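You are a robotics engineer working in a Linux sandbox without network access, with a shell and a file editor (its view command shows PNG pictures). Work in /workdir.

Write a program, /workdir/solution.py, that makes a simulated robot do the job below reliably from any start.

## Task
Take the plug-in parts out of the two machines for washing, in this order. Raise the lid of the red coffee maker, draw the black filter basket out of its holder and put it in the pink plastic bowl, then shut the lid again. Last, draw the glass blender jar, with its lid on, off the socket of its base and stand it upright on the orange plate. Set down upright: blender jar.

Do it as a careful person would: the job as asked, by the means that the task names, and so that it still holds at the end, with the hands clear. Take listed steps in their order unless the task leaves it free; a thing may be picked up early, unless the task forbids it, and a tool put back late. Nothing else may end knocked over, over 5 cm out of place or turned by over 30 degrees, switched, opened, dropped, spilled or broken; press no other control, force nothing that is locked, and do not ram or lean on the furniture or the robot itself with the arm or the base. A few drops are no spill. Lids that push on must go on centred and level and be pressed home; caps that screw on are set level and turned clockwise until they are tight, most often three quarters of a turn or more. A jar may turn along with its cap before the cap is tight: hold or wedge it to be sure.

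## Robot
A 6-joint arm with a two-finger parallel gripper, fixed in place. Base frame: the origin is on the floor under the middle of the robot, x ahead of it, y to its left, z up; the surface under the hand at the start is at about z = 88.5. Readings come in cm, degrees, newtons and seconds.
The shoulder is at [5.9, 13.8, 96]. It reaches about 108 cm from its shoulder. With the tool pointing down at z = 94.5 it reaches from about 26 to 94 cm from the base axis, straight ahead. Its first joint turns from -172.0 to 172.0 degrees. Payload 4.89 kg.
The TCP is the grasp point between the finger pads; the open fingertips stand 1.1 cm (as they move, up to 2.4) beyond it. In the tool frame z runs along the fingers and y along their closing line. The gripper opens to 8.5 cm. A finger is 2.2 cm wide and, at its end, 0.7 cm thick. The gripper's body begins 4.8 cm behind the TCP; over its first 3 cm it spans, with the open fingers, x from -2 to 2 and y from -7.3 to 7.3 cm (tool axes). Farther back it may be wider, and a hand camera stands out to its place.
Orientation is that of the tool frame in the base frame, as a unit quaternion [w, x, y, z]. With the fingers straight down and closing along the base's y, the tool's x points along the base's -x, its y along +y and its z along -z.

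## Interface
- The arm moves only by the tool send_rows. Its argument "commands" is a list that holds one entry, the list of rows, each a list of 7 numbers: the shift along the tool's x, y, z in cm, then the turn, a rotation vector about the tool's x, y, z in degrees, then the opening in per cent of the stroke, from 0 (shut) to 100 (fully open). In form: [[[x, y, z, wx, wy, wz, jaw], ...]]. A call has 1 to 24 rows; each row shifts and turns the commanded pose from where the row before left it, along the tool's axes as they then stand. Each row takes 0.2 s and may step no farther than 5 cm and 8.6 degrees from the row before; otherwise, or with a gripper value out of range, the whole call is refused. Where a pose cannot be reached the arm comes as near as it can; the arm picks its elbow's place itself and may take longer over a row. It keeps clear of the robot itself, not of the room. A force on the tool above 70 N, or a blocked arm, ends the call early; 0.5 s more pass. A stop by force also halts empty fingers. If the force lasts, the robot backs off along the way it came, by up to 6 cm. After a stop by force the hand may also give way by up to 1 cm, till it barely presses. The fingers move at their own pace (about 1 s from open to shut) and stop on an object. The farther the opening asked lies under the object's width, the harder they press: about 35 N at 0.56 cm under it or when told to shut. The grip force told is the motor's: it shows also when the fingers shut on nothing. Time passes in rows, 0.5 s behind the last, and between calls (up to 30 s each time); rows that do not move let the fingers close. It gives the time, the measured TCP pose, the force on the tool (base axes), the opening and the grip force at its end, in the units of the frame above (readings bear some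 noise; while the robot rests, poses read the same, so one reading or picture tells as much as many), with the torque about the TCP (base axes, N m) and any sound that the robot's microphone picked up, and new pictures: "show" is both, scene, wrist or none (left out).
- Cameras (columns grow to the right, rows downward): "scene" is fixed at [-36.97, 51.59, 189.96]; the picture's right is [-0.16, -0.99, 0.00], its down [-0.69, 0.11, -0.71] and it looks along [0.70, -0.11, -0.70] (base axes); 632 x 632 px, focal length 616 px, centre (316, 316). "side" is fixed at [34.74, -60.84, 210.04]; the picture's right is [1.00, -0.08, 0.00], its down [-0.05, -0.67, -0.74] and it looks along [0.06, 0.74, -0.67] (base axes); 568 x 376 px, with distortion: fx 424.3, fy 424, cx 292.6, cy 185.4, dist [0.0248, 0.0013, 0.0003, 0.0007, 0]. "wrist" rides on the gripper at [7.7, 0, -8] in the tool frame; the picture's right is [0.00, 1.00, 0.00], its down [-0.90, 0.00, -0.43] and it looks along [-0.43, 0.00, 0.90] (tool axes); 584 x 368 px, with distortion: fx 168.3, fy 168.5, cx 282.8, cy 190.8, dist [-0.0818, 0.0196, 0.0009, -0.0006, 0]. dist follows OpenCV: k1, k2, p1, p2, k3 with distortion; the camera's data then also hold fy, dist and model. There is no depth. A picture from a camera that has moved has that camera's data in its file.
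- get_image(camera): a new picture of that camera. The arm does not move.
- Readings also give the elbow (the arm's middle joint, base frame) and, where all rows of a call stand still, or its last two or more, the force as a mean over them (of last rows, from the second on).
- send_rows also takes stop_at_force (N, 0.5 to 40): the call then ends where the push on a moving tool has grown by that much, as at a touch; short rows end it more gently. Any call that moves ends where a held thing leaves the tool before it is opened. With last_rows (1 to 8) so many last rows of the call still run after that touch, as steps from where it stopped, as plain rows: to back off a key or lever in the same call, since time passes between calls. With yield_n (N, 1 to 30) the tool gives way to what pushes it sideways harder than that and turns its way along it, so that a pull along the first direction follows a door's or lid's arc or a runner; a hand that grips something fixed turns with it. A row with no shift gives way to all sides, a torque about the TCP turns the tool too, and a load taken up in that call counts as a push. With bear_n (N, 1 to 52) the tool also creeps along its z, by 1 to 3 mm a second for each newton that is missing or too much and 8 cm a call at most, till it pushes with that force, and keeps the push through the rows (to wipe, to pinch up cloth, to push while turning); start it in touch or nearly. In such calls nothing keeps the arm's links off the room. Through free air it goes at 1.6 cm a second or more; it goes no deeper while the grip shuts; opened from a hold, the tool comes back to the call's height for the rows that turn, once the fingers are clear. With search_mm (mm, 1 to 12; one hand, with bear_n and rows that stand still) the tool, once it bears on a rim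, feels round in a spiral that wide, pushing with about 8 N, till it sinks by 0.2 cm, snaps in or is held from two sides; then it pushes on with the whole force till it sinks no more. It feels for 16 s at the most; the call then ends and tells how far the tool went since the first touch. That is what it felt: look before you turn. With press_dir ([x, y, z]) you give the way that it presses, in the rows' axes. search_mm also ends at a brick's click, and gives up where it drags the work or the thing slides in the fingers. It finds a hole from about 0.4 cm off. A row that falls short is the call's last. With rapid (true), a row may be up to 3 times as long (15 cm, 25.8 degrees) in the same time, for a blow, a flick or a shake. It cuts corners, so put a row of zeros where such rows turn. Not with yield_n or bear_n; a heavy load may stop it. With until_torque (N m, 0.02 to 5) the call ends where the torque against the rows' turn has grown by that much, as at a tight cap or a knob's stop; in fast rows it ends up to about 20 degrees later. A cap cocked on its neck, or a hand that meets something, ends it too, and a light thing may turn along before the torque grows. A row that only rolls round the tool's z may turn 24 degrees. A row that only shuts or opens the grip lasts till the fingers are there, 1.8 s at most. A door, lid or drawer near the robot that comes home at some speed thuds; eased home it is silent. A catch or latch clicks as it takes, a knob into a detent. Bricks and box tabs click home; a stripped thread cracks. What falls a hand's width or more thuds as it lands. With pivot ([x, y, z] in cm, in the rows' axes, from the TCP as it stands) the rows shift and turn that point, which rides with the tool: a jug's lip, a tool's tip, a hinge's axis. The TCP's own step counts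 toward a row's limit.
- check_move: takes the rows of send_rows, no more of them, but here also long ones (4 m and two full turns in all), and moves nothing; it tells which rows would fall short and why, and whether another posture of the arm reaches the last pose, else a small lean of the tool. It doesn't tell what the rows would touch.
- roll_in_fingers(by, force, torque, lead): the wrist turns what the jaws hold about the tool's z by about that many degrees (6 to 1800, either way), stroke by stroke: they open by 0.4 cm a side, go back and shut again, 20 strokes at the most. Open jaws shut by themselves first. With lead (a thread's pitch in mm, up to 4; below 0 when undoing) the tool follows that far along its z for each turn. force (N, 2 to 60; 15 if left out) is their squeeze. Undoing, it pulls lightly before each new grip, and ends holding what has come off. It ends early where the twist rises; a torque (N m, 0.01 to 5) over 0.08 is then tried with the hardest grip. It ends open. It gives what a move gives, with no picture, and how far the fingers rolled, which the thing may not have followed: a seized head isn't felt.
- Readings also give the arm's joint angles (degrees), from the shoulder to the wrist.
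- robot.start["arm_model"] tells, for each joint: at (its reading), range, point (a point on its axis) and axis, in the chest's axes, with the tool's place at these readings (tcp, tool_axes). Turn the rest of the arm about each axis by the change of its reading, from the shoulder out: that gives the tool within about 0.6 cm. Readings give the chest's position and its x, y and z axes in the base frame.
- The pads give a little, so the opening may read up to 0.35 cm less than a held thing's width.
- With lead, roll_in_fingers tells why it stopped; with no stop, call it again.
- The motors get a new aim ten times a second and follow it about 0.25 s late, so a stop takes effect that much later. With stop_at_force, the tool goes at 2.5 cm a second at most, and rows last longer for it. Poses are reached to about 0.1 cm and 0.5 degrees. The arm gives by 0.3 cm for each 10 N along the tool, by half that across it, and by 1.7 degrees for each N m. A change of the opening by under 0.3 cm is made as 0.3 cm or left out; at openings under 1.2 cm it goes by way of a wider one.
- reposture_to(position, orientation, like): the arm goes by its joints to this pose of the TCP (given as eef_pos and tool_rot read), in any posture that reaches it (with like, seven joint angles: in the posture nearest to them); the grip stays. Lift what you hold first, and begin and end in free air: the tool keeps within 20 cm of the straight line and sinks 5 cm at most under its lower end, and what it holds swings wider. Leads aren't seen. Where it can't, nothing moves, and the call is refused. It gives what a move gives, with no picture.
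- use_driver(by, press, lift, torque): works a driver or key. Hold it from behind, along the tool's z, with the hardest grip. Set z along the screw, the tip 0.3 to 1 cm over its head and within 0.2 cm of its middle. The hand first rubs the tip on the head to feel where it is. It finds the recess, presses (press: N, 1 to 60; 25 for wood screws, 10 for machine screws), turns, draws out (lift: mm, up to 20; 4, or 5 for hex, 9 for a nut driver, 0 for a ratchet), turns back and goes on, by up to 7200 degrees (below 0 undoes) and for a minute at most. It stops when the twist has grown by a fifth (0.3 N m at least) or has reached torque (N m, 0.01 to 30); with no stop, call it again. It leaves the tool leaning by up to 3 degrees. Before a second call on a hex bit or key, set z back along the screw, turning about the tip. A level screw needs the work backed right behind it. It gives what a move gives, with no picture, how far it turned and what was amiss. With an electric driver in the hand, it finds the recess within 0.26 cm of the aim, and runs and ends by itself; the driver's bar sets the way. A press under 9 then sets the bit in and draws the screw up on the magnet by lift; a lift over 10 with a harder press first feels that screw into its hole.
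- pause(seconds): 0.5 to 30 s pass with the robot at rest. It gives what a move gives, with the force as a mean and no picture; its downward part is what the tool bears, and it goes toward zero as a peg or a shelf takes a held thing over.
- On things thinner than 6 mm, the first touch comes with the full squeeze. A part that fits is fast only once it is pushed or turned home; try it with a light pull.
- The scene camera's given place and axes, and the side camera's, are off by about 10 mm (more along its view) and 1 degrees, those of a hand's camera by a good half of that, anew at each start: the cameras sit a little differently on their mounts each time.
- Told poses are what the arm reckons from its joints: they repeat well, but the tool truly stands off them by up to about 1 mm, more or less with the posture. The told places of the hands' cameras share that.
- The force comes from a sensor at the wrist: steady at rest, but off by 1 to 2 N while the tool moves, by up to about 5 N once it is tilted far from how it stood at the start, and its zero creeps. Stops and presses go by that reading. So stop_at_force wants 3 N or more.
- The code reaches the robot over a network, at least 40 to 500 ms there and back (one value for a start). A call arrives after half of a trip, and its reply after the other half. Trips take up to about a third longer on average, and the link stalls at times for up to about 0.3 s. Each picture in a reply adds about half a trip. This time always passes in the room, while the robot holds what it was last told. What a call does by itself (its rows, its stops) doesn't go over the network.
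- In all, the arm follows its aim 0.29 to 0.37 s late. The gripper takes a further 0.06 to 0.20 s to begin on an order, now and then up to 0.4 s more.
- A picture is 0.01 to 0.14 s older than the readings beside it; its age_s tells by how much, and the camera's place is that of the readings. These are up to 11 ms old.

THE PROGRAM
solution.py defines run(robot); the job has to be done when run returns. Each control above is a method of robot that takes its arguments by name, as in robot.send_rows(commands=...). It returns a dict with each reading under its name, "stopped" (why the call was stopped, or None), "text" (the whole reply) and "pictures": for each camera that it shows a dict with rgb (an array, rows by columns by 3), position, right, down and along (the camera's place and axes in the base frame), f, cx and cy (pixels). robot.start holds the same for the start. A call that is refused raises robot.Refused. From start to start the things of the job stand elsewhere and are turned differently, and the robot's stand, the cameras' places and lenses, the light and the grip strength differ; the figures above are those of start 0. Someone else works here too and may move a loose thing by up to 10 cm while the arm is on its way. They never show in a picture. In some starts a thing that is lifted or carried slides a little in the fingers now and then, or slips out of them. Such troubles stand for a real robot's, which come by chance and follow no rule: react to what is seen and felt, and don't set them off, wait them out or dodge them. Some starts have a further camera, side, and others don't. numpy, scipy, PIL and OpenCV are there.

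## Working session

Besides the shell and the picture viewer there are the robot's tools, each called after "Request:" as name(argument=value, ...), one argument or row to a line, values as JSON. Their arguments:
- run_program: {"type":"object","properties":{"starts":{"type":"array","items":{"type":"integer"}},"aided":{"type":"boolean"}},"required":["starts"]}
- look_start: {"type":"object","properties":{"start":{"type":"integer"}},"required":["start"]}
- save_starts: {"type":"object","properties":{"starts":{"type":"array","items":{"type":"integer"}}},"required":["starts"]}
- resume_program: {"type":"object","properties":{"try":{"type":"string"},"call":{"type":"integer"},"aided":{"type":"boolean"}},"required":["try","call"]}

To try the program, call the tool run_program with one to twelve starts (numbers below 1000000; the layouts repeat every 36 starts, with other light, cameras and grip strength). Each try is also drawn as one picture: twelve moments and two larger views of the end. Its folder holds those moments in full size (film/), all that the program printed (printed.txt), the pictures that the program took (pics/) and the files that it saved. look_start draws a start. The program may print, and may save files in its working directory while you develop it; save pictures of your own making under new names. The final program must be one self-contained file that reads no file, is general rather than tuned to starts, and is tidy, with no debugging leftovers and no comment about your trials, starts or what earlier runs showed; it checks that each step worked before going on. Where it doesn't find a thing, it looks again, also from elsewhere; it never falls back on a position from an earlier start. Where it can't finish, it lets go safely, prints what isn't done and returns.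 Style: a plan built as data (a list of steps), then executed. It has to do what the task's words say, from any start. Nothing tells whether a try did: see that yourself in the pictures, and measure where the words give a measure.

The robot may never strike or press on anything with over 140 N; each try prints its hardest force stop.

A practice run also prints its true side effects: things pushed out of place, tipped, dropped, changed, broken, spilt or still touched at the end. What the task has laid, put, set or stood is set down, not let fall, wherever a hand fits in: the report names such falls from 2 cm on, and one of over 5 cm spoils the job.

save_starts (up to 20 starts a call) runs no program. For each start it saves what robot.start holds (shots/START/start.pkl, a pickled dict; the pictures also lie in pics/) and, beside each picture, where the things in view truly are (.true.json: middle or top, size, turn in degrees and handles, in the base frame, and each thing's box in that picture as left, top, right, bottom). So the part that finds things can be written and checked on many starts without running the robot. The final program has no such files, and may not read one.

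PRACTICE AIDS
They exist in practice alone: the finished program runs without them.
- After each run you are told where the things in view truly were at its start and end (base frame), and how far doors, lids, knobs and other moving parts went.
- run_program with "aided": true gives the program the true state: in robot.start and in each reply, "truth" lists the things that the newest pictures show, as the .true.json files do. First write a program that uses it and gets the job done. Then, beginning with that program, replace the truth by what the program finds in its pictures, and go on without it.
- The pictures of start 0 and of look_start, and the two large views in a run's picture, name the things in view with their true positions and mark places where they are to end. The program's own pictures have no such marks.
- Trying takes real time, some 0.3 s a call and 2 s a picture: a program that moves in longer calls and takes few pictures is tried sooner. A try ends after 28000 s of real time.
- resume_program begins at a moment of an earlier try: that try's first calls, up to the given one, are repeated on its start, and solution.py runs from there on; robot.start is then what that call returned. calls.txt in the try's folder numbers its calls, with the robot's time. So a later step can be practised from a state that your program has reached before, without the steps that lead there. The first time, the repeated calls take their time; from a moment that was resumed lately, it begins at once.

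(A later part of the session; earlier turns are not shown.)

View /workdir/runs/002_start1/pics/000_scene.png

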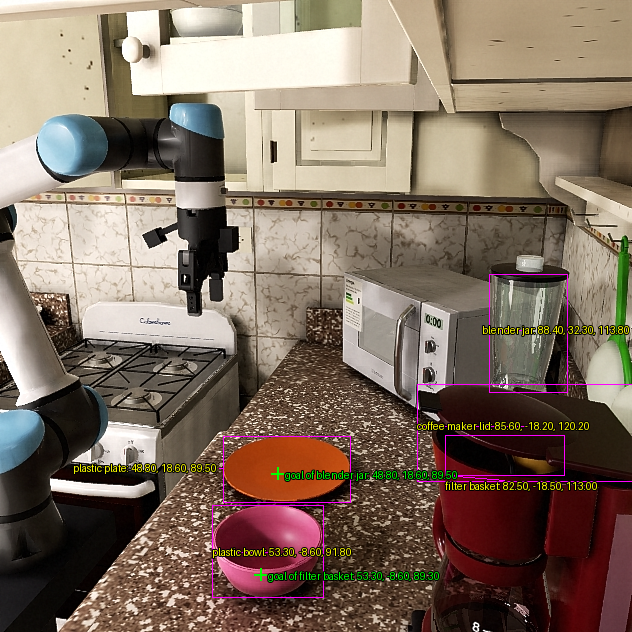

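```bash
cd /workdir; mkdir -p dev; cat > dev/tab.py <<'E'
import pickle, json, glob, numpy as np
for s in range(40):
    d=pickle.load(open(f'shots/{s}/start.pkl','rb'))
    th={}
    for f in glob.glob(f'shots/{s}/pics/*.true.json'):
        for t in json.load(open(f))['things']: th[t['name']]=t
    print('---',s,'eef',d['eef_pos'],'rot',d['tool_rot'],'chest',d['chest position'],'cams',list(d['pictures']), 'scene',d['pictures']['scene']['position'],d['pictures']['scene']['rgb'].shape, 'wf',d['pictures']['wrist']['f'],d['pictures']['wrist']['rgb'].shape)
    for n,t in th.items():
        print('   ',n,{k:v for k,v in t.items() if k not in('name','box','moves','shut_open','tilt')})
E
python3 dev/tab.py | head -150
```

```text
--- 0 eef [36.28, 13.69, 147.47] rot [0.0, 0.0, 1.0, 0.001] chest [0.03, 0.0, 96.0] cams ['scene', 'wrist', 'side'] scene [-36.97  51.59 189.96] (632, 632, 3) wf 168.3 (368, 584, 3)
    coffee maker lid {'centre': [73.4, 54.7, 120.2], 'handles': [[66.1, 45.8, 121.9]], 'axis': [-0.78, 0.63, 0.0], 'pivot': [79.3, 62.0, 118.8], 'now': 8.8}
    filter basket {'centre': [71.4, 52.3, 113.0], 'size': [12.2, 11.6, 9.6], 'yaw': -39.0, 'foot_top_z': [108.2, 117.8], 'handles': [[71.4, 52.3, 117.4]]}
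    plastic bowl {'centre': [56.7, 11.6, 91.8], 'size': [14.8, 14.1, 6.6], 'yaw': -127.0, 'foot_top_z': [88.5, 95.1]}
    blender jar {'centre': [39.7, 92.4, 113.8], 'size': [16.1, 11.8, 23.5], 'yaw': 153.0, 'foot_top_z': [102.0, 125.5], 'handles': [[33.3, 95.7, 117.5]]}
    plastic plate {'centre': [17.1, 51.8, 89.5], 'size': [23.0, 23.0, 2.0], 'yaw': -154.0, 'foot_top_z': [88.5, 90.5]}
    crockery cupboard middle door {'centre': [43.7, 38.4, 178.5], 'handles': [[30.3, 28.8, 158.3]], 'axis': [0.0, 0.0, 1.0], 'pivot': [61.6, 45.7, 153.3], 'now': 70.0}
--- 1 eef [38.0, 10.23, 122.96] rot [0.0, 0.0, 1.0, 0.0] chest [0.0, 0.01, 96.0] cams ['scene', 'wrist', 'side'] scene [ 75.62 -81.5  148.74] (632, 632, 3) wf 168.3 (368, 584, 3)
    coffee maker lid {'centre': [85.6, -18.2, 120.2], 'handles': [[74.1, -19.4, 121.9]], 'axis': [-0.1, 0.99, 0.0], 'pivot': [94.9, -17.2, 118.8], 'now': 8.8}
    filter basket {'centre': [82.5, -18.5, 113.0], 'size': [12.2, 11.6, 9.6], 'yaw': -84.0, 'foot_top_z': [108.2, 117.8], 'handles': [[82.5, -18.5, 117.4]]}
    plastic bowl {'centre': [53.3, -8.6, 91.8], 'size': [14.8, 14.1, 6.6], 'yaw': -16.0, 'foot_top_z': [88.5, 95.1]}
    blender jar {'centre': [88.4, 32.3, 113.8], 'size': [16.1, 11.8, 23.5], 'yaw': 108.0, 'foot_top_z': [102.0, 125.5], 'handles': [[86.2, 39.2, 117.5]]}
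    plastic plate {'centre': [48.8, 18.6, 89.5], 'size': [23.0, 23.0, 2.0], 'yaw': -77.0, 'foot_top_z': [88.5, 90.5]}
--- 2 eef [48.43, -1.71, 122.97] rot [0.0, 0.0, 1.0, 0.0] chest [0.0, 0.0, 96.0] cams ['scene', 'wrist', 'side'] scene [ 36.52 -69.27 204.71] (632, 632, 3) wf 168.3 (368, 584, 3)
    coffee maker lid {'centre': [73.4, 47.7, 120.2], 'handles': [[66.1, 38.7, 121.9]], 'axis': [-0.78, 0.63, 0.0], 'pivot': [79.3, 54.9, 118.8], 'now': 8.8}
    filter basket {'centre': [71.4, 45.2, 113.0], 'size': [12.2, 11.6, 9.6], 'yaw': -39.0, 'foot_top_z': [108.2, 117.8], 'handles': [[71.4, 45.2, 117.4]]}
    plastic bowl {'centre': [39.5, 13.2, 91.8], 'size': [14.8, 14.1, 6.6], 'yaw': -20.0, 'foot_top_z': [88.5, 95.1]}
    blender jar {'centre': [39.7, 85.3, 113.8], 'size': [16.1, 11.8, 23.5], 'yaw': 153.0, 'foot_top_z': [102.0, 125.5], 'handles': [[33.3, 88.6, 117.5]]}
    plastic plate {'centre': [18.7, 41.5, 89.5], 'size': [23.0, 23.0, 2.0], 'yaw': -45.0, 'foot_top_z': [88.5, 90.5]}
--- 3 eef [38.1, 16.9, 122.93] rot [0.0, 0.0, 1.0, 0.0] chest [-0.02, -0.01, 95.98] cams ['scene', 'wrist', 'side'] scene [ 48.53 -37.56 184.31] (632, 632, 3) wf 168.3 (368, 584, 3)
    coffee maker lid {'centre': [76.9, 44.1, 120.2], 'handles': [[69.7, 35.2, 121.9]], 'axis': [-0.78, 0.63, 0.0], 'pivot': [82.8, 51.4, 118.8], 'now': 8.8}
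    filter basket {'centre': [74.9, 41.7, 113.0], 'size': [12.2, 11.6, 9.6], 'yaw': -39.0, 'foot_top_z': [108.2, 117.8], 'handles': [[74.9, 41.7, 117.4]]}
    plastic bowl {'centre': [54.0, 11.0, 91.8], 'size': [14.8, 14.1, 6.6], 'yaw': -103.0, 'foot_top_z': [88.5, 95.1]}
    blender jar {'centre': [43.3, 81.8, 113.8], 'size': [16.1, 11.8, 23.5], 'yaw': 153.0, 'foot_top_z': [102.0, 125.5], 'handles': [[36.8, 85.1, 117.5]]}
    plastic plate {'centre': [21.6, 55.2, 89.5], 'size': [23.0, 23.0, 2.0], 'yaw': -5.0, 'foot_top_z': [88.5, 90.5]}
--- 4 eef [38.13, 11.27, 122.95] rot [0.0, 0.0, 1.0, 0.0] chest [0.0, 0.01, 95.99] cams ['scene', 'wrist', 'side'] scene [-12.42 -54.14 160.51] (632, 632, 3) wf 168.3 (368, 584, 3)
    coffee maker lid {'centre': [85.6, -13.2, 120.2], 'handles': [[74.1, -14.4, 121.9]], 'axis': [-0.1, 0.99, 0.0], 'pivot': [94.9, -12.2, 118.8], 'now': 8.8}
    filter basket {'centre': [82.5, -13.5, 113.0], 'size': [12.2, 11.6, 9.6], 'yaw': -84.0, 'foot_top_z': [108.2, 117.8], 'handles': [[82.5, -13.5, 117.4]]}
    plastic bowl {'centre': [37.5, -18.1, 91.8], 'size': [14.8, 14.1, 6.6], 'yaw': 98.0, 'foot_top_z': [88.5, 95.1]}
    blender jar {'centre': [88.4, 37.3, 113.8], 'size': [16.1, 11.8, 23.5], 'yaw': 108.0, 'foot_top_z': [102.0, 125.5], 'handles': [[86.2, 44.2, 117.5]]}
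    plastic plate {'centre': [60.5, 15.4, 89.5], 'size': [23.0, 23.0, 2.0], 'yaw': 49.0, 'foot_top_z': [88.5, 90.5]}
--- 5 eef [33.45, 19.64, 147.47] rot [-0.001, 0.0, 1.0, 0.001] chest [-0.02, 0.01, 96.0] cams ['scene', 'wrist', 'side'] scene [  38.92 -121.75  156.73] (632, 632, 3) wf 168.3 (368, 584, 3)
    coffee maker lid {'centre': [90.6, -18.2, 120.2], 'handles': [[79.1, -19.4, 121.9]], 'axis': [-0.1, 0.99, 0.0], 'pivot': [99.9, -17.2, 118.8], 'now': 8.8}
    filter basket {'centre': [87.5, -18.5, 113.0], 'size': [12.2, 11.6, 9.6], 'yaw': -84.0, 'foot_top_z': [108.2, 117.8], 'handles': [[87.5, -18.5, 117.4]]}
    plastic bowl {'centre': [64.0, -20.9, 91.8], 'size': [14.8, 14.1, 6.6], 'yaw': 70.0, 'foot_top_z': [88.5, 95.1]}
    blender jar {'centre': [93.4, 32.3, 113.8], 'size': [16.1, 11.8, 23.5], 'yaw': 108.0, 'foot_top_z': [102.0, 125.5], 'handles': [[91.2, 39.2, 117.5]]}
    plastic plate {'centre': [44.5, 4.9, 89.5], 'size': [23.0, 23.0, 2.0], 'yaw': 9.0, 'foot_top_z': [88.5, 90.5]}
--- 6 eef [33.58, 19.32, 147.51] rot [0.0, 0.001, 1.0, 0.002] chest [-0.01, -0.01, 96.01] cams ['scene', 'wrist', 'side'] scene [  4.23 -52.93 155.29] (632, 632, 3) wf 168.3 (368, 584, 3)
    coffee maker lid {'centre': [90.6, -13.2, 120.2], 'handles': [[79.1, -14.4, 121.9]], 'axis': [-0.1, 0.99, 0.0], 'pivot': [99.9, -12.2, 118.8], 'now': 8.8}
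    filter basket {'centre': [87.5, -13.5, 113.0], 'size': [12.2, 11.6, 9.6], 'yaw': -84.0, 'foot_top_z': [108.2, 117.8], 'handles': [[87.5, -13.5, 117.4]]}
    plastic bowl {'centre': [52.8, 5.0, 91.8], 'size': [14.8, 14.1, 6.6], 'yaw': 83.0, 'foot_top_z': [88.5, 95.1]}
    blender jar {'centre': [93.4, 37.3, 113.8], 'size': [16.1, 11.8, 23.5], 'yaw': 108.0, 'foot_top_z': [102.0, 125.5], 'handles': [[91.2, 44.2, 117.5]]}
    plastic plate {'centre': [70.1, 34.4, 89.5], 'size': [23.0, 23.0, 2.0], 'yaw': -91.0, 'foot_top_z': [88.5, 90.5]}
--- 7 eef [31.24, -23.02, 147.5] rot [0.002, 0.001, 1.0, 0.0] chest [-0.01, -0.0, 96.01] cams ['scene', 'wrist', 'side'] scene [-27.57 -73.05 193.08] (632, 632, 3) wf 168.3 (368, 584, 3)
    coffee maker lid {'centre': [85.6, -23.2, 120.2], 'handles': [[74.1, -24.4, 121.9]], 'axis': [-0.1, 0.99, 0.0], 'pivot': [94.9, -22.2, 118.8], 'now': 8.8}
    filter basket {'centre': [82.5, -23.5, 113.0], 'size': [12.2, 11.6, 9.6], 'yaw': -84.0, 'foot_top_z': [108.2, 117.8], 'handles': [[82.5, -23.5, 117.4]]}
    plastic bowl {'centre': [54.1, -34.0, 91.8], 'size': [14.8, 14.1, 6.6], 'yaw': 134.0, 'foot_top_z': [88.5, 95.1]}
    blender jar {'centre': [88.4, 27.3, 113.8], 'size': [16.1, 11.8, 23.5], 'yaw': 108.0, 'foot_top_z': [102.0, 125.5], 'handles': [[86.2, 34.2, 117.5]]}
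    plastic plate {'centre': [56.6, 10.2, 89.5], 'size': [23.0, 23.0, 2.0], 'yaw': 6.0, 'foot_top_z': [88.5, 90.5]}
    crockery cupboard middle door {'centre': [53.1, -13.7, 178.5], 'handles': [[36.8, -11.0, 158.3]], 'axis': [0.0, 0.0, 1.0], 'pivot': [70.9, -21.2, 153.3], 'now': 70.0}
--- 8 eef [31.23, -23.01, 147.52] rot [0.002, 0.001, 1.0, -0.001] chest [-0.0, 0.01, 96.01] cams ['scene', 'wrist', 'side'] scene [ 40.09 -84.87 161.11] (632, 632, 3) wf 168.3 (368, 584, 3)
    coffee maker lid {'centre': [85.6, -18.2, 120.2], 'handles': [[74.1, -19.4, 121.9]], 'axis': [-0.1, 0.99, 0.0], 'pivot': [94.9, -17.2, 118.8], 'now': 8.8}
    filter basket {'centre': [82.5, -18.5, 113.0], 'size': [12.2, 11.6, 9.6], 'yaw': -84.0, 'foot_top_z': [108.2, 117.8], 'handles': [[82.5, -18.5, 117.4]]}
    plastic bowl {'centre': [56.6, -25.6, 91.8], 'size': [14.8, 14.1, 6.6], 'yaw': -160.0, 'foot_top_z': [88.5, 95.1]}
    blender jar {'centre': [88.4, 32.3, 113.8], 'size': [16.1, 11.8, 23.5], 'yaw': 108.0, 'foot_top_z': [102.0, 125.5], 'handles': [[86.2, 39.2, 117.5]]}
    plastic plate {'centre': [46.3, 18.6, 89.5], 'size': [23.0, 23.0, 2.0], 'yaw': 68.0, 'foot_top_z': [88.5, 90.5]}
    crockery cupboard middle door {'centre': [53.1, -8.7, 178.5], 'handles': [[36.8, -6.0, 158.3]], 'axis': [0.0, 0.0, 1.0], 'pivot': [70.9, -16.2, 153.3], 'now': 70.0}
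--- 9 eef [51.02, 15.96, 122.94] rot [0.0, 0.0, 1.0, 0.0] chest [0.01, 0.01, 95.99] cams ['scene', 'wrist', 'side'] scene [-49.59 -45.26 159.18] (632, 632, 3) wf 168.3 (368, 584, 3)
    coffee maker lid {'centre': [44.1, -69.9, 120.2], 'handles': [[35.2, -62.6, 121.9]], 'axis': [0.63, 0.78, 0.0], 'pivot': [51.4, -75.7, 118.8], 'now': 8.8}
    filter basket {'centre': [41.7, -67.9, 113.0], 'size': [12.2, 11.6, 9.6], 'yaw': -129.0, 'foot_top_z': [108.2, 117.8], 'handles': [[41.7, -67.9, 117.4]]}
    plastic bowl {'centre': [14.4, -53.2, 91.8], 'size': [14.8, 14.1, 6.6], 'yaw': 160.0, 'foot_top_z': [88.5, 95.1]}
    blender jar {'centre': [81.8, -36.2, 113.8], 'size': [16.1, 11.8, 23.5], 'yaw': 63.0, 'foot_top_z': [102.0, 125.5], 'handles': [[85.1, -29.7, 117.5]]}
    plastic plate {'centre': [33.9, -21.8, 89.5], 'size': [23.0, 23.0, 2.0], 'yaw': 138.0, 'foot_top_z': [88.5, 90.5]}
    microwave door {'centre': [83.4, 4.7, 102.5], 'handles': [[77.5, -8.4, 102.5]], 'axis': [0.0, 0.0, -1.0], 'pivot': [84.5, 21.6, 90.3], 'now': 0.0}
--- 10 eef [64.01, 2.26, 106.81] rot [0.0, 0.001, 1.0, 0.0] chest [-0.02, -0.01, 96.0] cams ['scene', 'wrist', 'side'] scene [-60.39 -98.96 208.72] (632, 632, 3) wf 168.3 (368, 584, 3)
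    coffee maker lid {'centre': [80.6, -18.2, 120.2], 'handles': [[69.1, -19.4, 121.9]], 'axis': [-0.1, 0.99, 0.0], 'pivot': [89.9, -17.2, 118.8], 'now': 8.8}
    filter basket {'centre': [77.5, -18.5, 113.0], 'size': [12.2, 11.6, 9.6], 'yaw': -84.0, 'foot_top_z': [108.2, 117.8], 'handles': [[77.5, -18.5, 117.4]]}
    plastic bowl {'centre': [47.4, -34.0, 91.8], 'size': [14.8, 14.1, 6.6], 'yaw': 67.0, 'foot_top_z': [88.5, 95.1]}
    blender jar {'centre': [83.4, 32.3, 113.8], 'size': [16.1, 11.8, 23.5], 'yaw': 108.0, 'foot_top_z': [102.0, 125.5], 'handles': [[81.2, 39.2, 117.5]]}
    plastic plate {'centre': [48.4, -4.9, 89.5], 'size': [23.0, 23.0, 2.0], 'yaw': -157.0, 'foot_top_z': [88.5, 90.5]}
    moka pot top {'centre': [83.2, 5.2, 102.9], 'size': [14.2, 9.7, 12.6], 'yaw': -30.0, 'foot_top_z': [96.6, 109.2], 'handles': [[88.6, 2.1, 102.1]]}
    coffee carafe {'centre': [75.8, -15.8, 99.6], 'size': [19.4, 12.4, 14.3], 'yaw': 121.0, 'foot_top_z': [92.4, 106.7], 'handles': [[71.6, -8.8, 101.4]]}
    moka pot {'centre': [81.5, 6.2, 92.5], 'size': [10.0, 10.0, 8.0], 'yaw': -30.0, 'foot_top_z': [88.5, 96.5]}
    coffee maker switch {'centre': [68.8, -17.0, 90.3], 'handles': [[68.4, -17.1, 90.3]], 'axis': [0.99, 0.1, 0.0], 'now': -0.0}
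    coffee maker {'centre': [79.7, -18.3, 103.3], 'size': [18.0, 21.3, 29.5], 'yaw': -84.0, 'foot_top_z': [88.5, 118.0]}
    blender dial {'centre': [76.8, 28.2, 94.9], 'handles': [[76.3, 28.0, 95.1]], 'axis': [0.91, 0.29, -0.3], 'pivot': [77.5, 28.4, 94.7], 'now': 0.0}
    strainer {'centre': [94.6, 17.1, 119.1], 'size': [15.8, 4.6, 31.3], 'yaw': -90.0, 'foot_top_z': [103.3, 134.9], 'handles': [[95.8, 17.1, 126.2]]}
    blender rotor {'centre': [84.0, 30.5, 105.5], 'axis': [0.0, 0.0, 1.0], 'pivot': [84.0, 30.5, 105.3], 'now': 0.0}
    blender base {'centre': [84.0, 30.5, 95.8], 'size': [16.8, 16.8, 14.7], 'yaw': -72.0, 'foot_top_z': [88.5, 103.2]}
    blender lid {'centre': [84.0, 30.5, 126.4], 'size': [13.0, 13.0, 4.2], 'yaw': -72.0, 'foot_top_z': [124.3, 128.5], 'handles': [[84.0, 30.5, 127.5]]}
--- 11 eef [31.84, -22.18, 147.46] rot [0.0, 0.0, 1.0, 0.0] chest [0.0, -0.01, 96.0] cams ['scene', 'wrist', 'side'] scene [-34.91 -78.52 168.37] (632, 632, 3) wf 168.3 (368, 584, 3)
    coffee maker lid {'centre': [85.6, -23.2, 120.2], 'handles': [[74.1, -24.4, 121.9]], 'axis': [-0.1, 0.99, 0.0], 'pivot': [94.9, -22.2, 118.8], 'now': 8.8}
    filter basket {'centre': [82.5, -23.5, 113.0], 'size': [12.2, 11.6, 9.6], 'yaw': -84.0, 'foot_top_z': [108.2, 117.8], 'handles': [[82.5, -23.5, 117.4]]}
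    plastic bowl {'centre': [48.0, -23.6, 91.8], 'size': [14.8, 14.1, 6.6], 'yaw': 4.0, 'foot_top_z': [88.5, 95.1]}
    blender jar {'centre': [88.4, 27.3, 113.8], 'size': [16.1, 11.8, 23.5], 'yaw': 108.0, 'foot_top_z': [102.0, 125.5], 'handles': [[86.2, 34.2, 117.5]]}
    plastic plate {'centre': [42.9, 7.4, 89.5], 'size': [23.0, 23.0, 2.0], 'yaw': -73.0, 'foot_top_z': [88.5, 90.5]}
    crockery cupboard middle door {'centre': [53.1, -13.7, 178.5], 'handles': [[36.8, -11.0, 158.3]], 'axis': [0.0, 0.0, 1.0], 'pivot': [70.9, -21.2, 153.3], 'now': 70.0}
--- 12 eef [29.84, -24.82, 147.49] rot [0.002, 0.0, 1.0, -0.001] chest [-0.01, -0.02, 96.02] cams ['scene', 'wrist', 'side'] scene [ 43.86  34.42 215.42] (632, 632, 3) wf 168.3 (368, 584, 3)
    coffee maker lid {'centre': [85.6, -18.2, 120.2], 'handles': [[74.1, -19.4, 121.9]], 'axis': [-0.1, 0.99, 0.0], 'pivot': [94.9, -17.2, 118.8], 'now': 8.8}
    filter basket {'centre': [82.5, -18.5, 113.0], 'size': [12.2, 11.6, 9.6], 'yaw': -84.0, 'foot_top_z': [108.2, 117.8], 'handles': [[82.5, -18.5, 117.4]]}
    plastic bowl {'centre': [49.9, -28.2, 91.8], 'size': [14.8, 14.1, 6.6], 'yaw': -14.0, 'foot_top_z': [88.5, 95.1]}
    blender jar {'centre': [88.4, 32.3, 113.8], 'size': [16.1, 11.8, 23.5], 'yaw': 108.0, 'foot_top_z': [102.0, 125.5], 'handles': [[86.2, 39.2, 117.5]]}
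    plastic plate {'centre': [58.3, 20.9, 89.5], 'size': [23.0, 23.0, 2.0], 'yaw': -172.0, 'foot_top_z': [88.5, 90.5]}
    crockery cupboard middle door {'centre': [53.1, -8.7, 178.5], 'handles': [[36.8, -6.0, 158.3]], 'axis': [0.0, 0.0, 1.0], 'pivot': [70.9, -16.2, 153.3], 'now': 70.0}
--- 13 eef [38.23, 13.41, 122.98] rot [0.0, 0.0, 1.0, 0.0] chest [0.0, -0.01, 96.01] cams ['scene', 'wrist', 'side'] scene [ 49.92 -73.85 151.07] (632, 632, 3) wf 168.3 (368, 584, 3)
    coffee maker lid {'centre': [85.6, -13.2, 120.2], 'handles': [[74.1, -14.4, 121.9]], 'axis': [-0.1, 0.99, 0.0], 'pivot': [94.9, -12.2, 118.8], 'now': 8.8}
    filter basket {'centre': [82.5, -13.5, 113.0], 'size': [12.2, 11.6, 9.6], 'yaw': -84.0, 'foot_top_z': [108.2, 117.8], 'handles': [[82.5, -13.5, 117.4]]}
    plastic bowl {'centre': [61.1, 4.3, 91.8], 'size': [14.8, 14.1, 6.6], 'yaw': 176.0, 'foot_top_z': [88.5, 95.1]}
    blender jar {'centre': [88.4, 37.3, 113.8], 'size': [16.1, 11.8, 23.5], 'yaw': 108.0, 'foot_top_z': [102.0, 125.5], 'handles': [[86.2, 44.2, 117.5]]}
    plastic plate {'centre': [59.5, 35.9, 89.5], 'size': [23.0, 23.0, 2.0], 'yaw': -94.0, 'foot_top_z': [88.5, 90.5]}
--- 14 eef [27.06, -27.83, 147.46] rot [0.0, 0.002, 1.0, -0.001] chest [-0.0, 0.01, 96.01] cams ['scene', 'wrist', 'side'] scene [  6.87 -59.86 178.7 ] (632, 632, 3) wf 168.3 (368, 584, 3)
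    coffee maker lid {'centre': [90.6, -18.2, 120.2], 'handles': [[79.1, -19.4, 121.9]], 'axis': [-0.1, 0.99, 0.0], 'pivot': [99.9, -17.2, 118.8], 'now': 8.8}
    filter basket {'centre': [87.5, -18.5, 113.0], 'size': [12.2, 11.6, 9.6], 'yaw': -84.0, 'foot_top_z': [108.2, 117.8], 'handles': [[87.5, -18.5, 117.4]]}
    plastic bowl {'centre': [49.5, -29.6, 91.8], 'size': [14.8, 14.1, 6.6], 'yaw': -166.0, 'foot_top_z': [88.5, 95.1]}
    blender jar {'centre': [93.4, 32.3, 113.8], 'size': [16.1, 11.8, 23.5], 'yaw': 108.0, 'foot_top_z': [102.0, 125.5], 'handles': [[91.2, 39.2, 117.5]]}
    plastic plate {'centre': [53.1, 9.8, 89.5], 'size': [23.0, 23.0, 2.0], 'yaw': 119.0, 'foot_top_z': [88.5, 90.5]}
--- 15 eef [50.77, 8.13, 122.91] rot [0.0, 0.0, 1.0, 0.0] chest [0.01, 0.0, 96.01] cams ['scene', 'wrist', 'side'] scene [ 49.45 -95.03 143.61] (632, 632, 3) wf 168.3 (368, 584, 3)
    coffee maker lid {'centre': [85.6, -13.2, 120.2], 'handles': [[74.1, -14.4, 121.9]], 'axis': [-0.1, 0.99, 0.0], 'pivot': [94.9, -12.2, 118.8], 'now': 8.8}
    filter basket {'centre': [82.5, -13.5, 113.0], 'size': [12.2, 11.6, 9.6], 'yaw': -84.0, 'foot_top_z': [108.2, 117.8], 'handles': [[82.5, -13.5, 117.4]]}
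    plastic bowl {'centre': [36.6, -27.7, 91.8], 'size': [14.8, 14.1, 6.6], 'yaw': 91.0, 'foot_top_z': [88.5, 95.1]}
    blender jar {'centre': [88.4, 37.3, 113.8], 'size': [16.1, 11.8, 23.5], 'yaw': 108.0, 'foot_top_z': [102.0, 125.5], 'handles': [[86.2, 44.2, 117.5]]}
    plastic plate {'centre': [43.4, -4.3, 89.5], 'size': [23.0, 23.0, 2.0], 'yaw': 73.0, 'foot_top_z': [88.5, 90.5]}
    coffee carafe {'centre': [80.8, -10.8, 99.6], 'size': [19.4, 12.4, 14.3], 'yaw': 121.0, 'foot_top_z': [92.4, 106.7], 'handles': [[76.6, -3.8, 101.4]]}
    moka pot top {'centre': [88.2, 10.2, 102.9], 'size': [14.2, 9.7, 12.6], 'yaw': -30.0, 'foot_top_z': [96.6, 109.2], 'handles': [[93.6, 7.1, 102.1]]}
    coffee maker switch {'centre': [73.8, -12.0, 90.3], 'handles': [[73.4, -12.1, 90.3]], 'axis': [0.99, 0.1, 0.0], 'now': -0.0}
--- 16 eef [32.05, 21.92, 147.47] rot [0.0, -0.001, 1.0, 0.001] chest [0.01, 0.01, 95.99] cams ['scene', 'wrist', 'side'] scene [ -4.84 -51.   175.17] (632, 632, 3) wf 168.3 (368, 584, 3)
    coffee maker lid {'centre': [85.6, -13.2, 120.2], 'handles': [[74.1, -14.4, 121.9]], 'axis': [-0.1, 0.99, 0.0], 'pivot': [94.9, -12.2, 118.8], 'now': 8.8}
    filter basket {'centre': [82.5, -13.5, 113.0], 'size': [12.2, 11.6, 9.6], 'yaw': -84.0, 'foot_top_z': [108.2, 117.8], 'handles': [[82.5, -13.5, 117.4]]}
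    plastic bowl {'centre': [55.6, -17.0, 91.8], 'size': [14.8, 14.1, 6.6], 'yaw': 36.0, 'foot_top_z': [88.5, 95.1]}
    blender jar {'centre': [88.4, 37.3, 113.8], 'size': [16.1, 11.8, 23.5], 'yaw': 108.0, 'foot_top_z': [102.0, 125.5], 'handles': [[86.2, 44.2, 117.5]]}
    plastic plate {'centre': [38.9, 25.0, 89.5], 'size': [23.0, 23.0, 2.0], 'yaw': 5.0, 'foot_top_z': [88.5, 90.5]}
--- 17 eef [32.07, -21.82, 147.5] rot [0.0, 0.001, 1.0, 0.0] chest [-0.02, -0.0, 96.01] cams ['scene', 'wrist', 'side'] scene [ 69.4  -91.32 153.68] (632, 632, 3) wf 168.3 (368, 584, 3)
    coffee maker lid {'centre': [85.6, -13.2, 120.2], 'handles': [[74.1, -14.4, 121.9]], 'axis': [-0.1, 0.99, 0.0], 'pivot': [94.9, -12.2, 118.8], 'now': 8.8}
    filter basket {'centre': [82.5, -13.5, 113.0], 'size': [12.2, 11.6, 9.6], 'yaw': -84.0, 'foot_top_z': [108.2, 117.8], 'handles': [[82.5, -13.5, 117.4]]}
    plastic bowl {'centre': [56.0, -28.7, 91.8], 'size': [14.8, 14.1, 6.6], 'yaw': -44.0, 'foot_top_z': [88.5, 95.1]}
    blender jar {'centre': [88.4, 37.3, 113.8], 'size': [16.1, 11.8, 23.5], 'yaw': 108.0, 'foot_top_z': [102.0, 125.5], 'handles': [[86.2, 44.2, 117.5]]}
    plastic plate {'centre': [48.5, 7.7, 89.5], 'size': [23.0, 23.0, 2.0], 'yaw': -65.0, 'foot_top_z': [88.5, 90.5]}
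    crockery cupboard middle door {'centre': [53.1, -3.7, 178.5], 'handles': [[36.8, -1.0, 158.3]], 'axis': [0.0, 0.0, 1.0], 'pivot': [70.9, -11.2, 153.3], 'now': 70.0}
--- 18 eef [32.72, -20.86, 147.46] rot [0.0, 0.0, 1.0, 0.0] chest [0.01, 0.0, 95.99] cams ['scene', 'wrist', 'side'] scene [ 14.34 -45.85 184.24] (632, 632, 3) wf 168.3 (368, 584, 3)
    coffee maker lid {'centre': [90.6, -18.2, 120.2], 'handles': [[79.1, -19.4, 121.9]], 'axis': [-0.1, 0.99, 0.0], 'pivot': [99.9, -17.2, 118.8], 'now': 8.8}
    filter basket {'centre': [87.5, -18.5, 113.0], 'size': [12.2, 11.6, 9.6], 'yaw': -84.0, 'foot_top_z': [108.2, 117.8], 'handles': [[87.5, -18.5, 117.4]]}
    plastic bowl {'centre': [62.7, -16.2, 91.8], 'size': [14.8, 14.1, 6.6], 'yaw': 12.0, 'foot_top_z': [88.5, 95.1]}
    blender jar {'centre': [93.4, 32.3, 113.8], 'size': [16.1, 11.8, 23.5], 'yaw': 108.0, 'foot_top_z': [102.0, 125.5], 'handles': [[91.2, 39.2, 117.5]]}
    plastic plate {'centre': [52.4, 10.2, 89.5], 'size': [23.0, 23.0, 2.0], 'yaw': 143.0, 'foot_top_z': [88.5, 90.5]}
    crockery cupboard middle door {'centre': [58.1, -8.7, 178.5], 'handles': [[41.8, -6.0, 158.3]], 'axis': [0.0, 0.0, 1.0], 'pivot': [75.9, -16.2, 153.3], 'now': 70.0}
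--- 19 eef [37.7, 8.06, 122.94] rot [0.0, 0.0, 1.0, 0.0] chest [0.01, 0.0, 95.98] cams ['scene', 'wrist', 'side'] scene [  7.07 -68.09 154.82] (632, 632, 3) wf 168.3 (368, 584, 3)
    coffee maker lid {'centre': [90.6, -23.2, 120.2], 'handles': [[79.1, -24.4, 121.9]], 'axis': [-0.1, 0.99, 0.0], 'pivot': [99.9, -22.2, 118.8], 'now': 8.8}
    filter basket {'centre': [87.5, -23.5, 113.0], 'size': [12.2, 11.6, 9.6], 'yaw': -84.0, 'foot_top_z': [108.2, 117.8], 'handles': [[87.5, -23.5, 117.4]]}
    plastic bowl {'centre': [57.9, -27.5, 91.8], 'size': [14.8, 14.1, 6.6], 'yaw': -34.0, 'foot_top_z': [88.5, 95.1]}
    blender jar {'centre': [93.4, 27.3, 113.8], 'size': [16.1, 11.8, 23.5], 'yaw': 108.0, 'foot_top_z': [102.0, 125.5], 'handles': [[91.2, 34.2, 117.5]]}
    plastic plate {'centre': [59.0, 17.8, 89.5], 'size': [23.0, 23.0, 2.0], 'yaw': -130.0, 'foot_top_z': [88.5, 90.5]}
--- 20 eef [50.73, 20.27, 122.88] rot [-0.001, 0.0, 1.0, 0.0] chest [0.01, 0.0, 96.01] cams ['scene', 'wrist', 'side'] scene [-36.72 -79.8  144.24] (632, 632, 3) wf 168.3 (368, 584, 3)
    coffee maker lid {'centre': [47.7, -66.3, 120.2], 'handles': [[38.7, -59.1, 121.9]], 'axis': [0.63, 0.78, 0.0], 'pivot': [54.9, -72.2, 118.8], 'now': 8.8}
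    filter basket {'centre': [45.2, -64.3, 113.0], 'size': [12.2, 11.6, 9.6], 'yaw': -129.0, 'foot_top_z': [108.2, 117.8], 'handles': [[45.2, -64.3, 117.4]]}
    plastic bowl {'centre': [19.0, -50.0, 91.8], 'size': [14.8, 14.1, 6.6], 'yaw': -114.0, 'foot_top_z': [88.5, 95.1]}
    blender jar {'centre': [85.3, -32.6, 113.8], 'size': [16.1, 11.8, 23.5], 'yaw': 63.0, 'foot_top_z': [102.0, 125.5], 'handles': [[88.6, -26.2, 117.5]]}
    plastic plate {'centre': [56.1, -19.3, 89.5], 'size': [23.0, 23.0, 2.0], 'yaw': 153.0, 'foot_top_z': [88.5, 90.5]}
    microwave door {'centre': [86.9, 8.3, 102.5], 'handles': [[81.1, -4.9, 102.5]], 'axis': [0.0, 0.0, -1.0], 'pivot': [88.0, 25.1, 90.3], 'now': 0.0}
--- 21 eef [30.91, -23.59, 147.41] rot [0.0, 0.0, 1.0, 0.001] chest [-0.0, 0.01, 96.01] cams ['scene', 'wrist', 'side'] scene [  0.58 -61.1  192.5 ] (632, 632, 3) wf 168.3 (368, 584, 3)
    coffee maker lid {'centre': [85.6, -18.2, 120.2], 'handles': [[74.1, -19.4, 121.9]], 'axis': [-0.1, 0.99, 0.0], 'pivot': [94.9, -17.2, 118.8], 'now': 8.8}Traceback (most recent call last):
  File "/workdir/dev/tab.py", line 9, in <module>
    print('   ',n,{k:v for k,v in t.items() if k not in('name','box','moves','shut_open','tilt')})
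    ~~~~~^^^^^^^^^^^^^^^^^^^^^^^^^^^^^^^^^^^^^^^^^^^^^^^^^^^^^^^^^^^^^^^^^^^^^^^^^^^^^^^^^^^^^^^^^
BrokenPipeError: [Errno 32] Broken pipe
```

```bash
cd /workdir; cat > dev/mont.py <<'E'
import sys, cv2, numpy as np
def mont(files,out,cols,w,h,labels=None):
    rows=(len(files)+cols-1)//cols
    M=np.zeros((rows*h,cols*w,3),np.uint8)
    for i,f in enumerate(files):
        im=cv2.imread(f) if isinstance(f,str) else f
        if im is None: continue
        s=min(w/im.shape[1],h/im.shape[0])
        im=cv2.resize(im,(int(im.shape[1]*s),int(im.shape[0]*s)),interpolation=cv2.INTER_AREA if s<1 else cv2.INTER_CUBIC)
        M[(i//cols)*h:(i//cols)*h+im.shape[0],(i%cols)*w:(i%cols)*w+im.shape[1]]=im
        if labels: cv2.putText(M,str(labels[i]),((i%cols)*w+4,(i//cols)*h+18),0,0.6,(0,255,255),2)
    cv2.imwrite(out,M)
E
cd dev; python3 -c "
from mont import *
mont([f'../shots/{s}/pics/000_scene.png' for s in range(12)],'m_scene0.png',4,450,450,list(range(12)))
mont([f'../shots/{s}/pics/000_wrist.png' for s in range(12)],'m_wrist0.png',3,584,400,list(range(12)))
"
```

```text
(no output)
```

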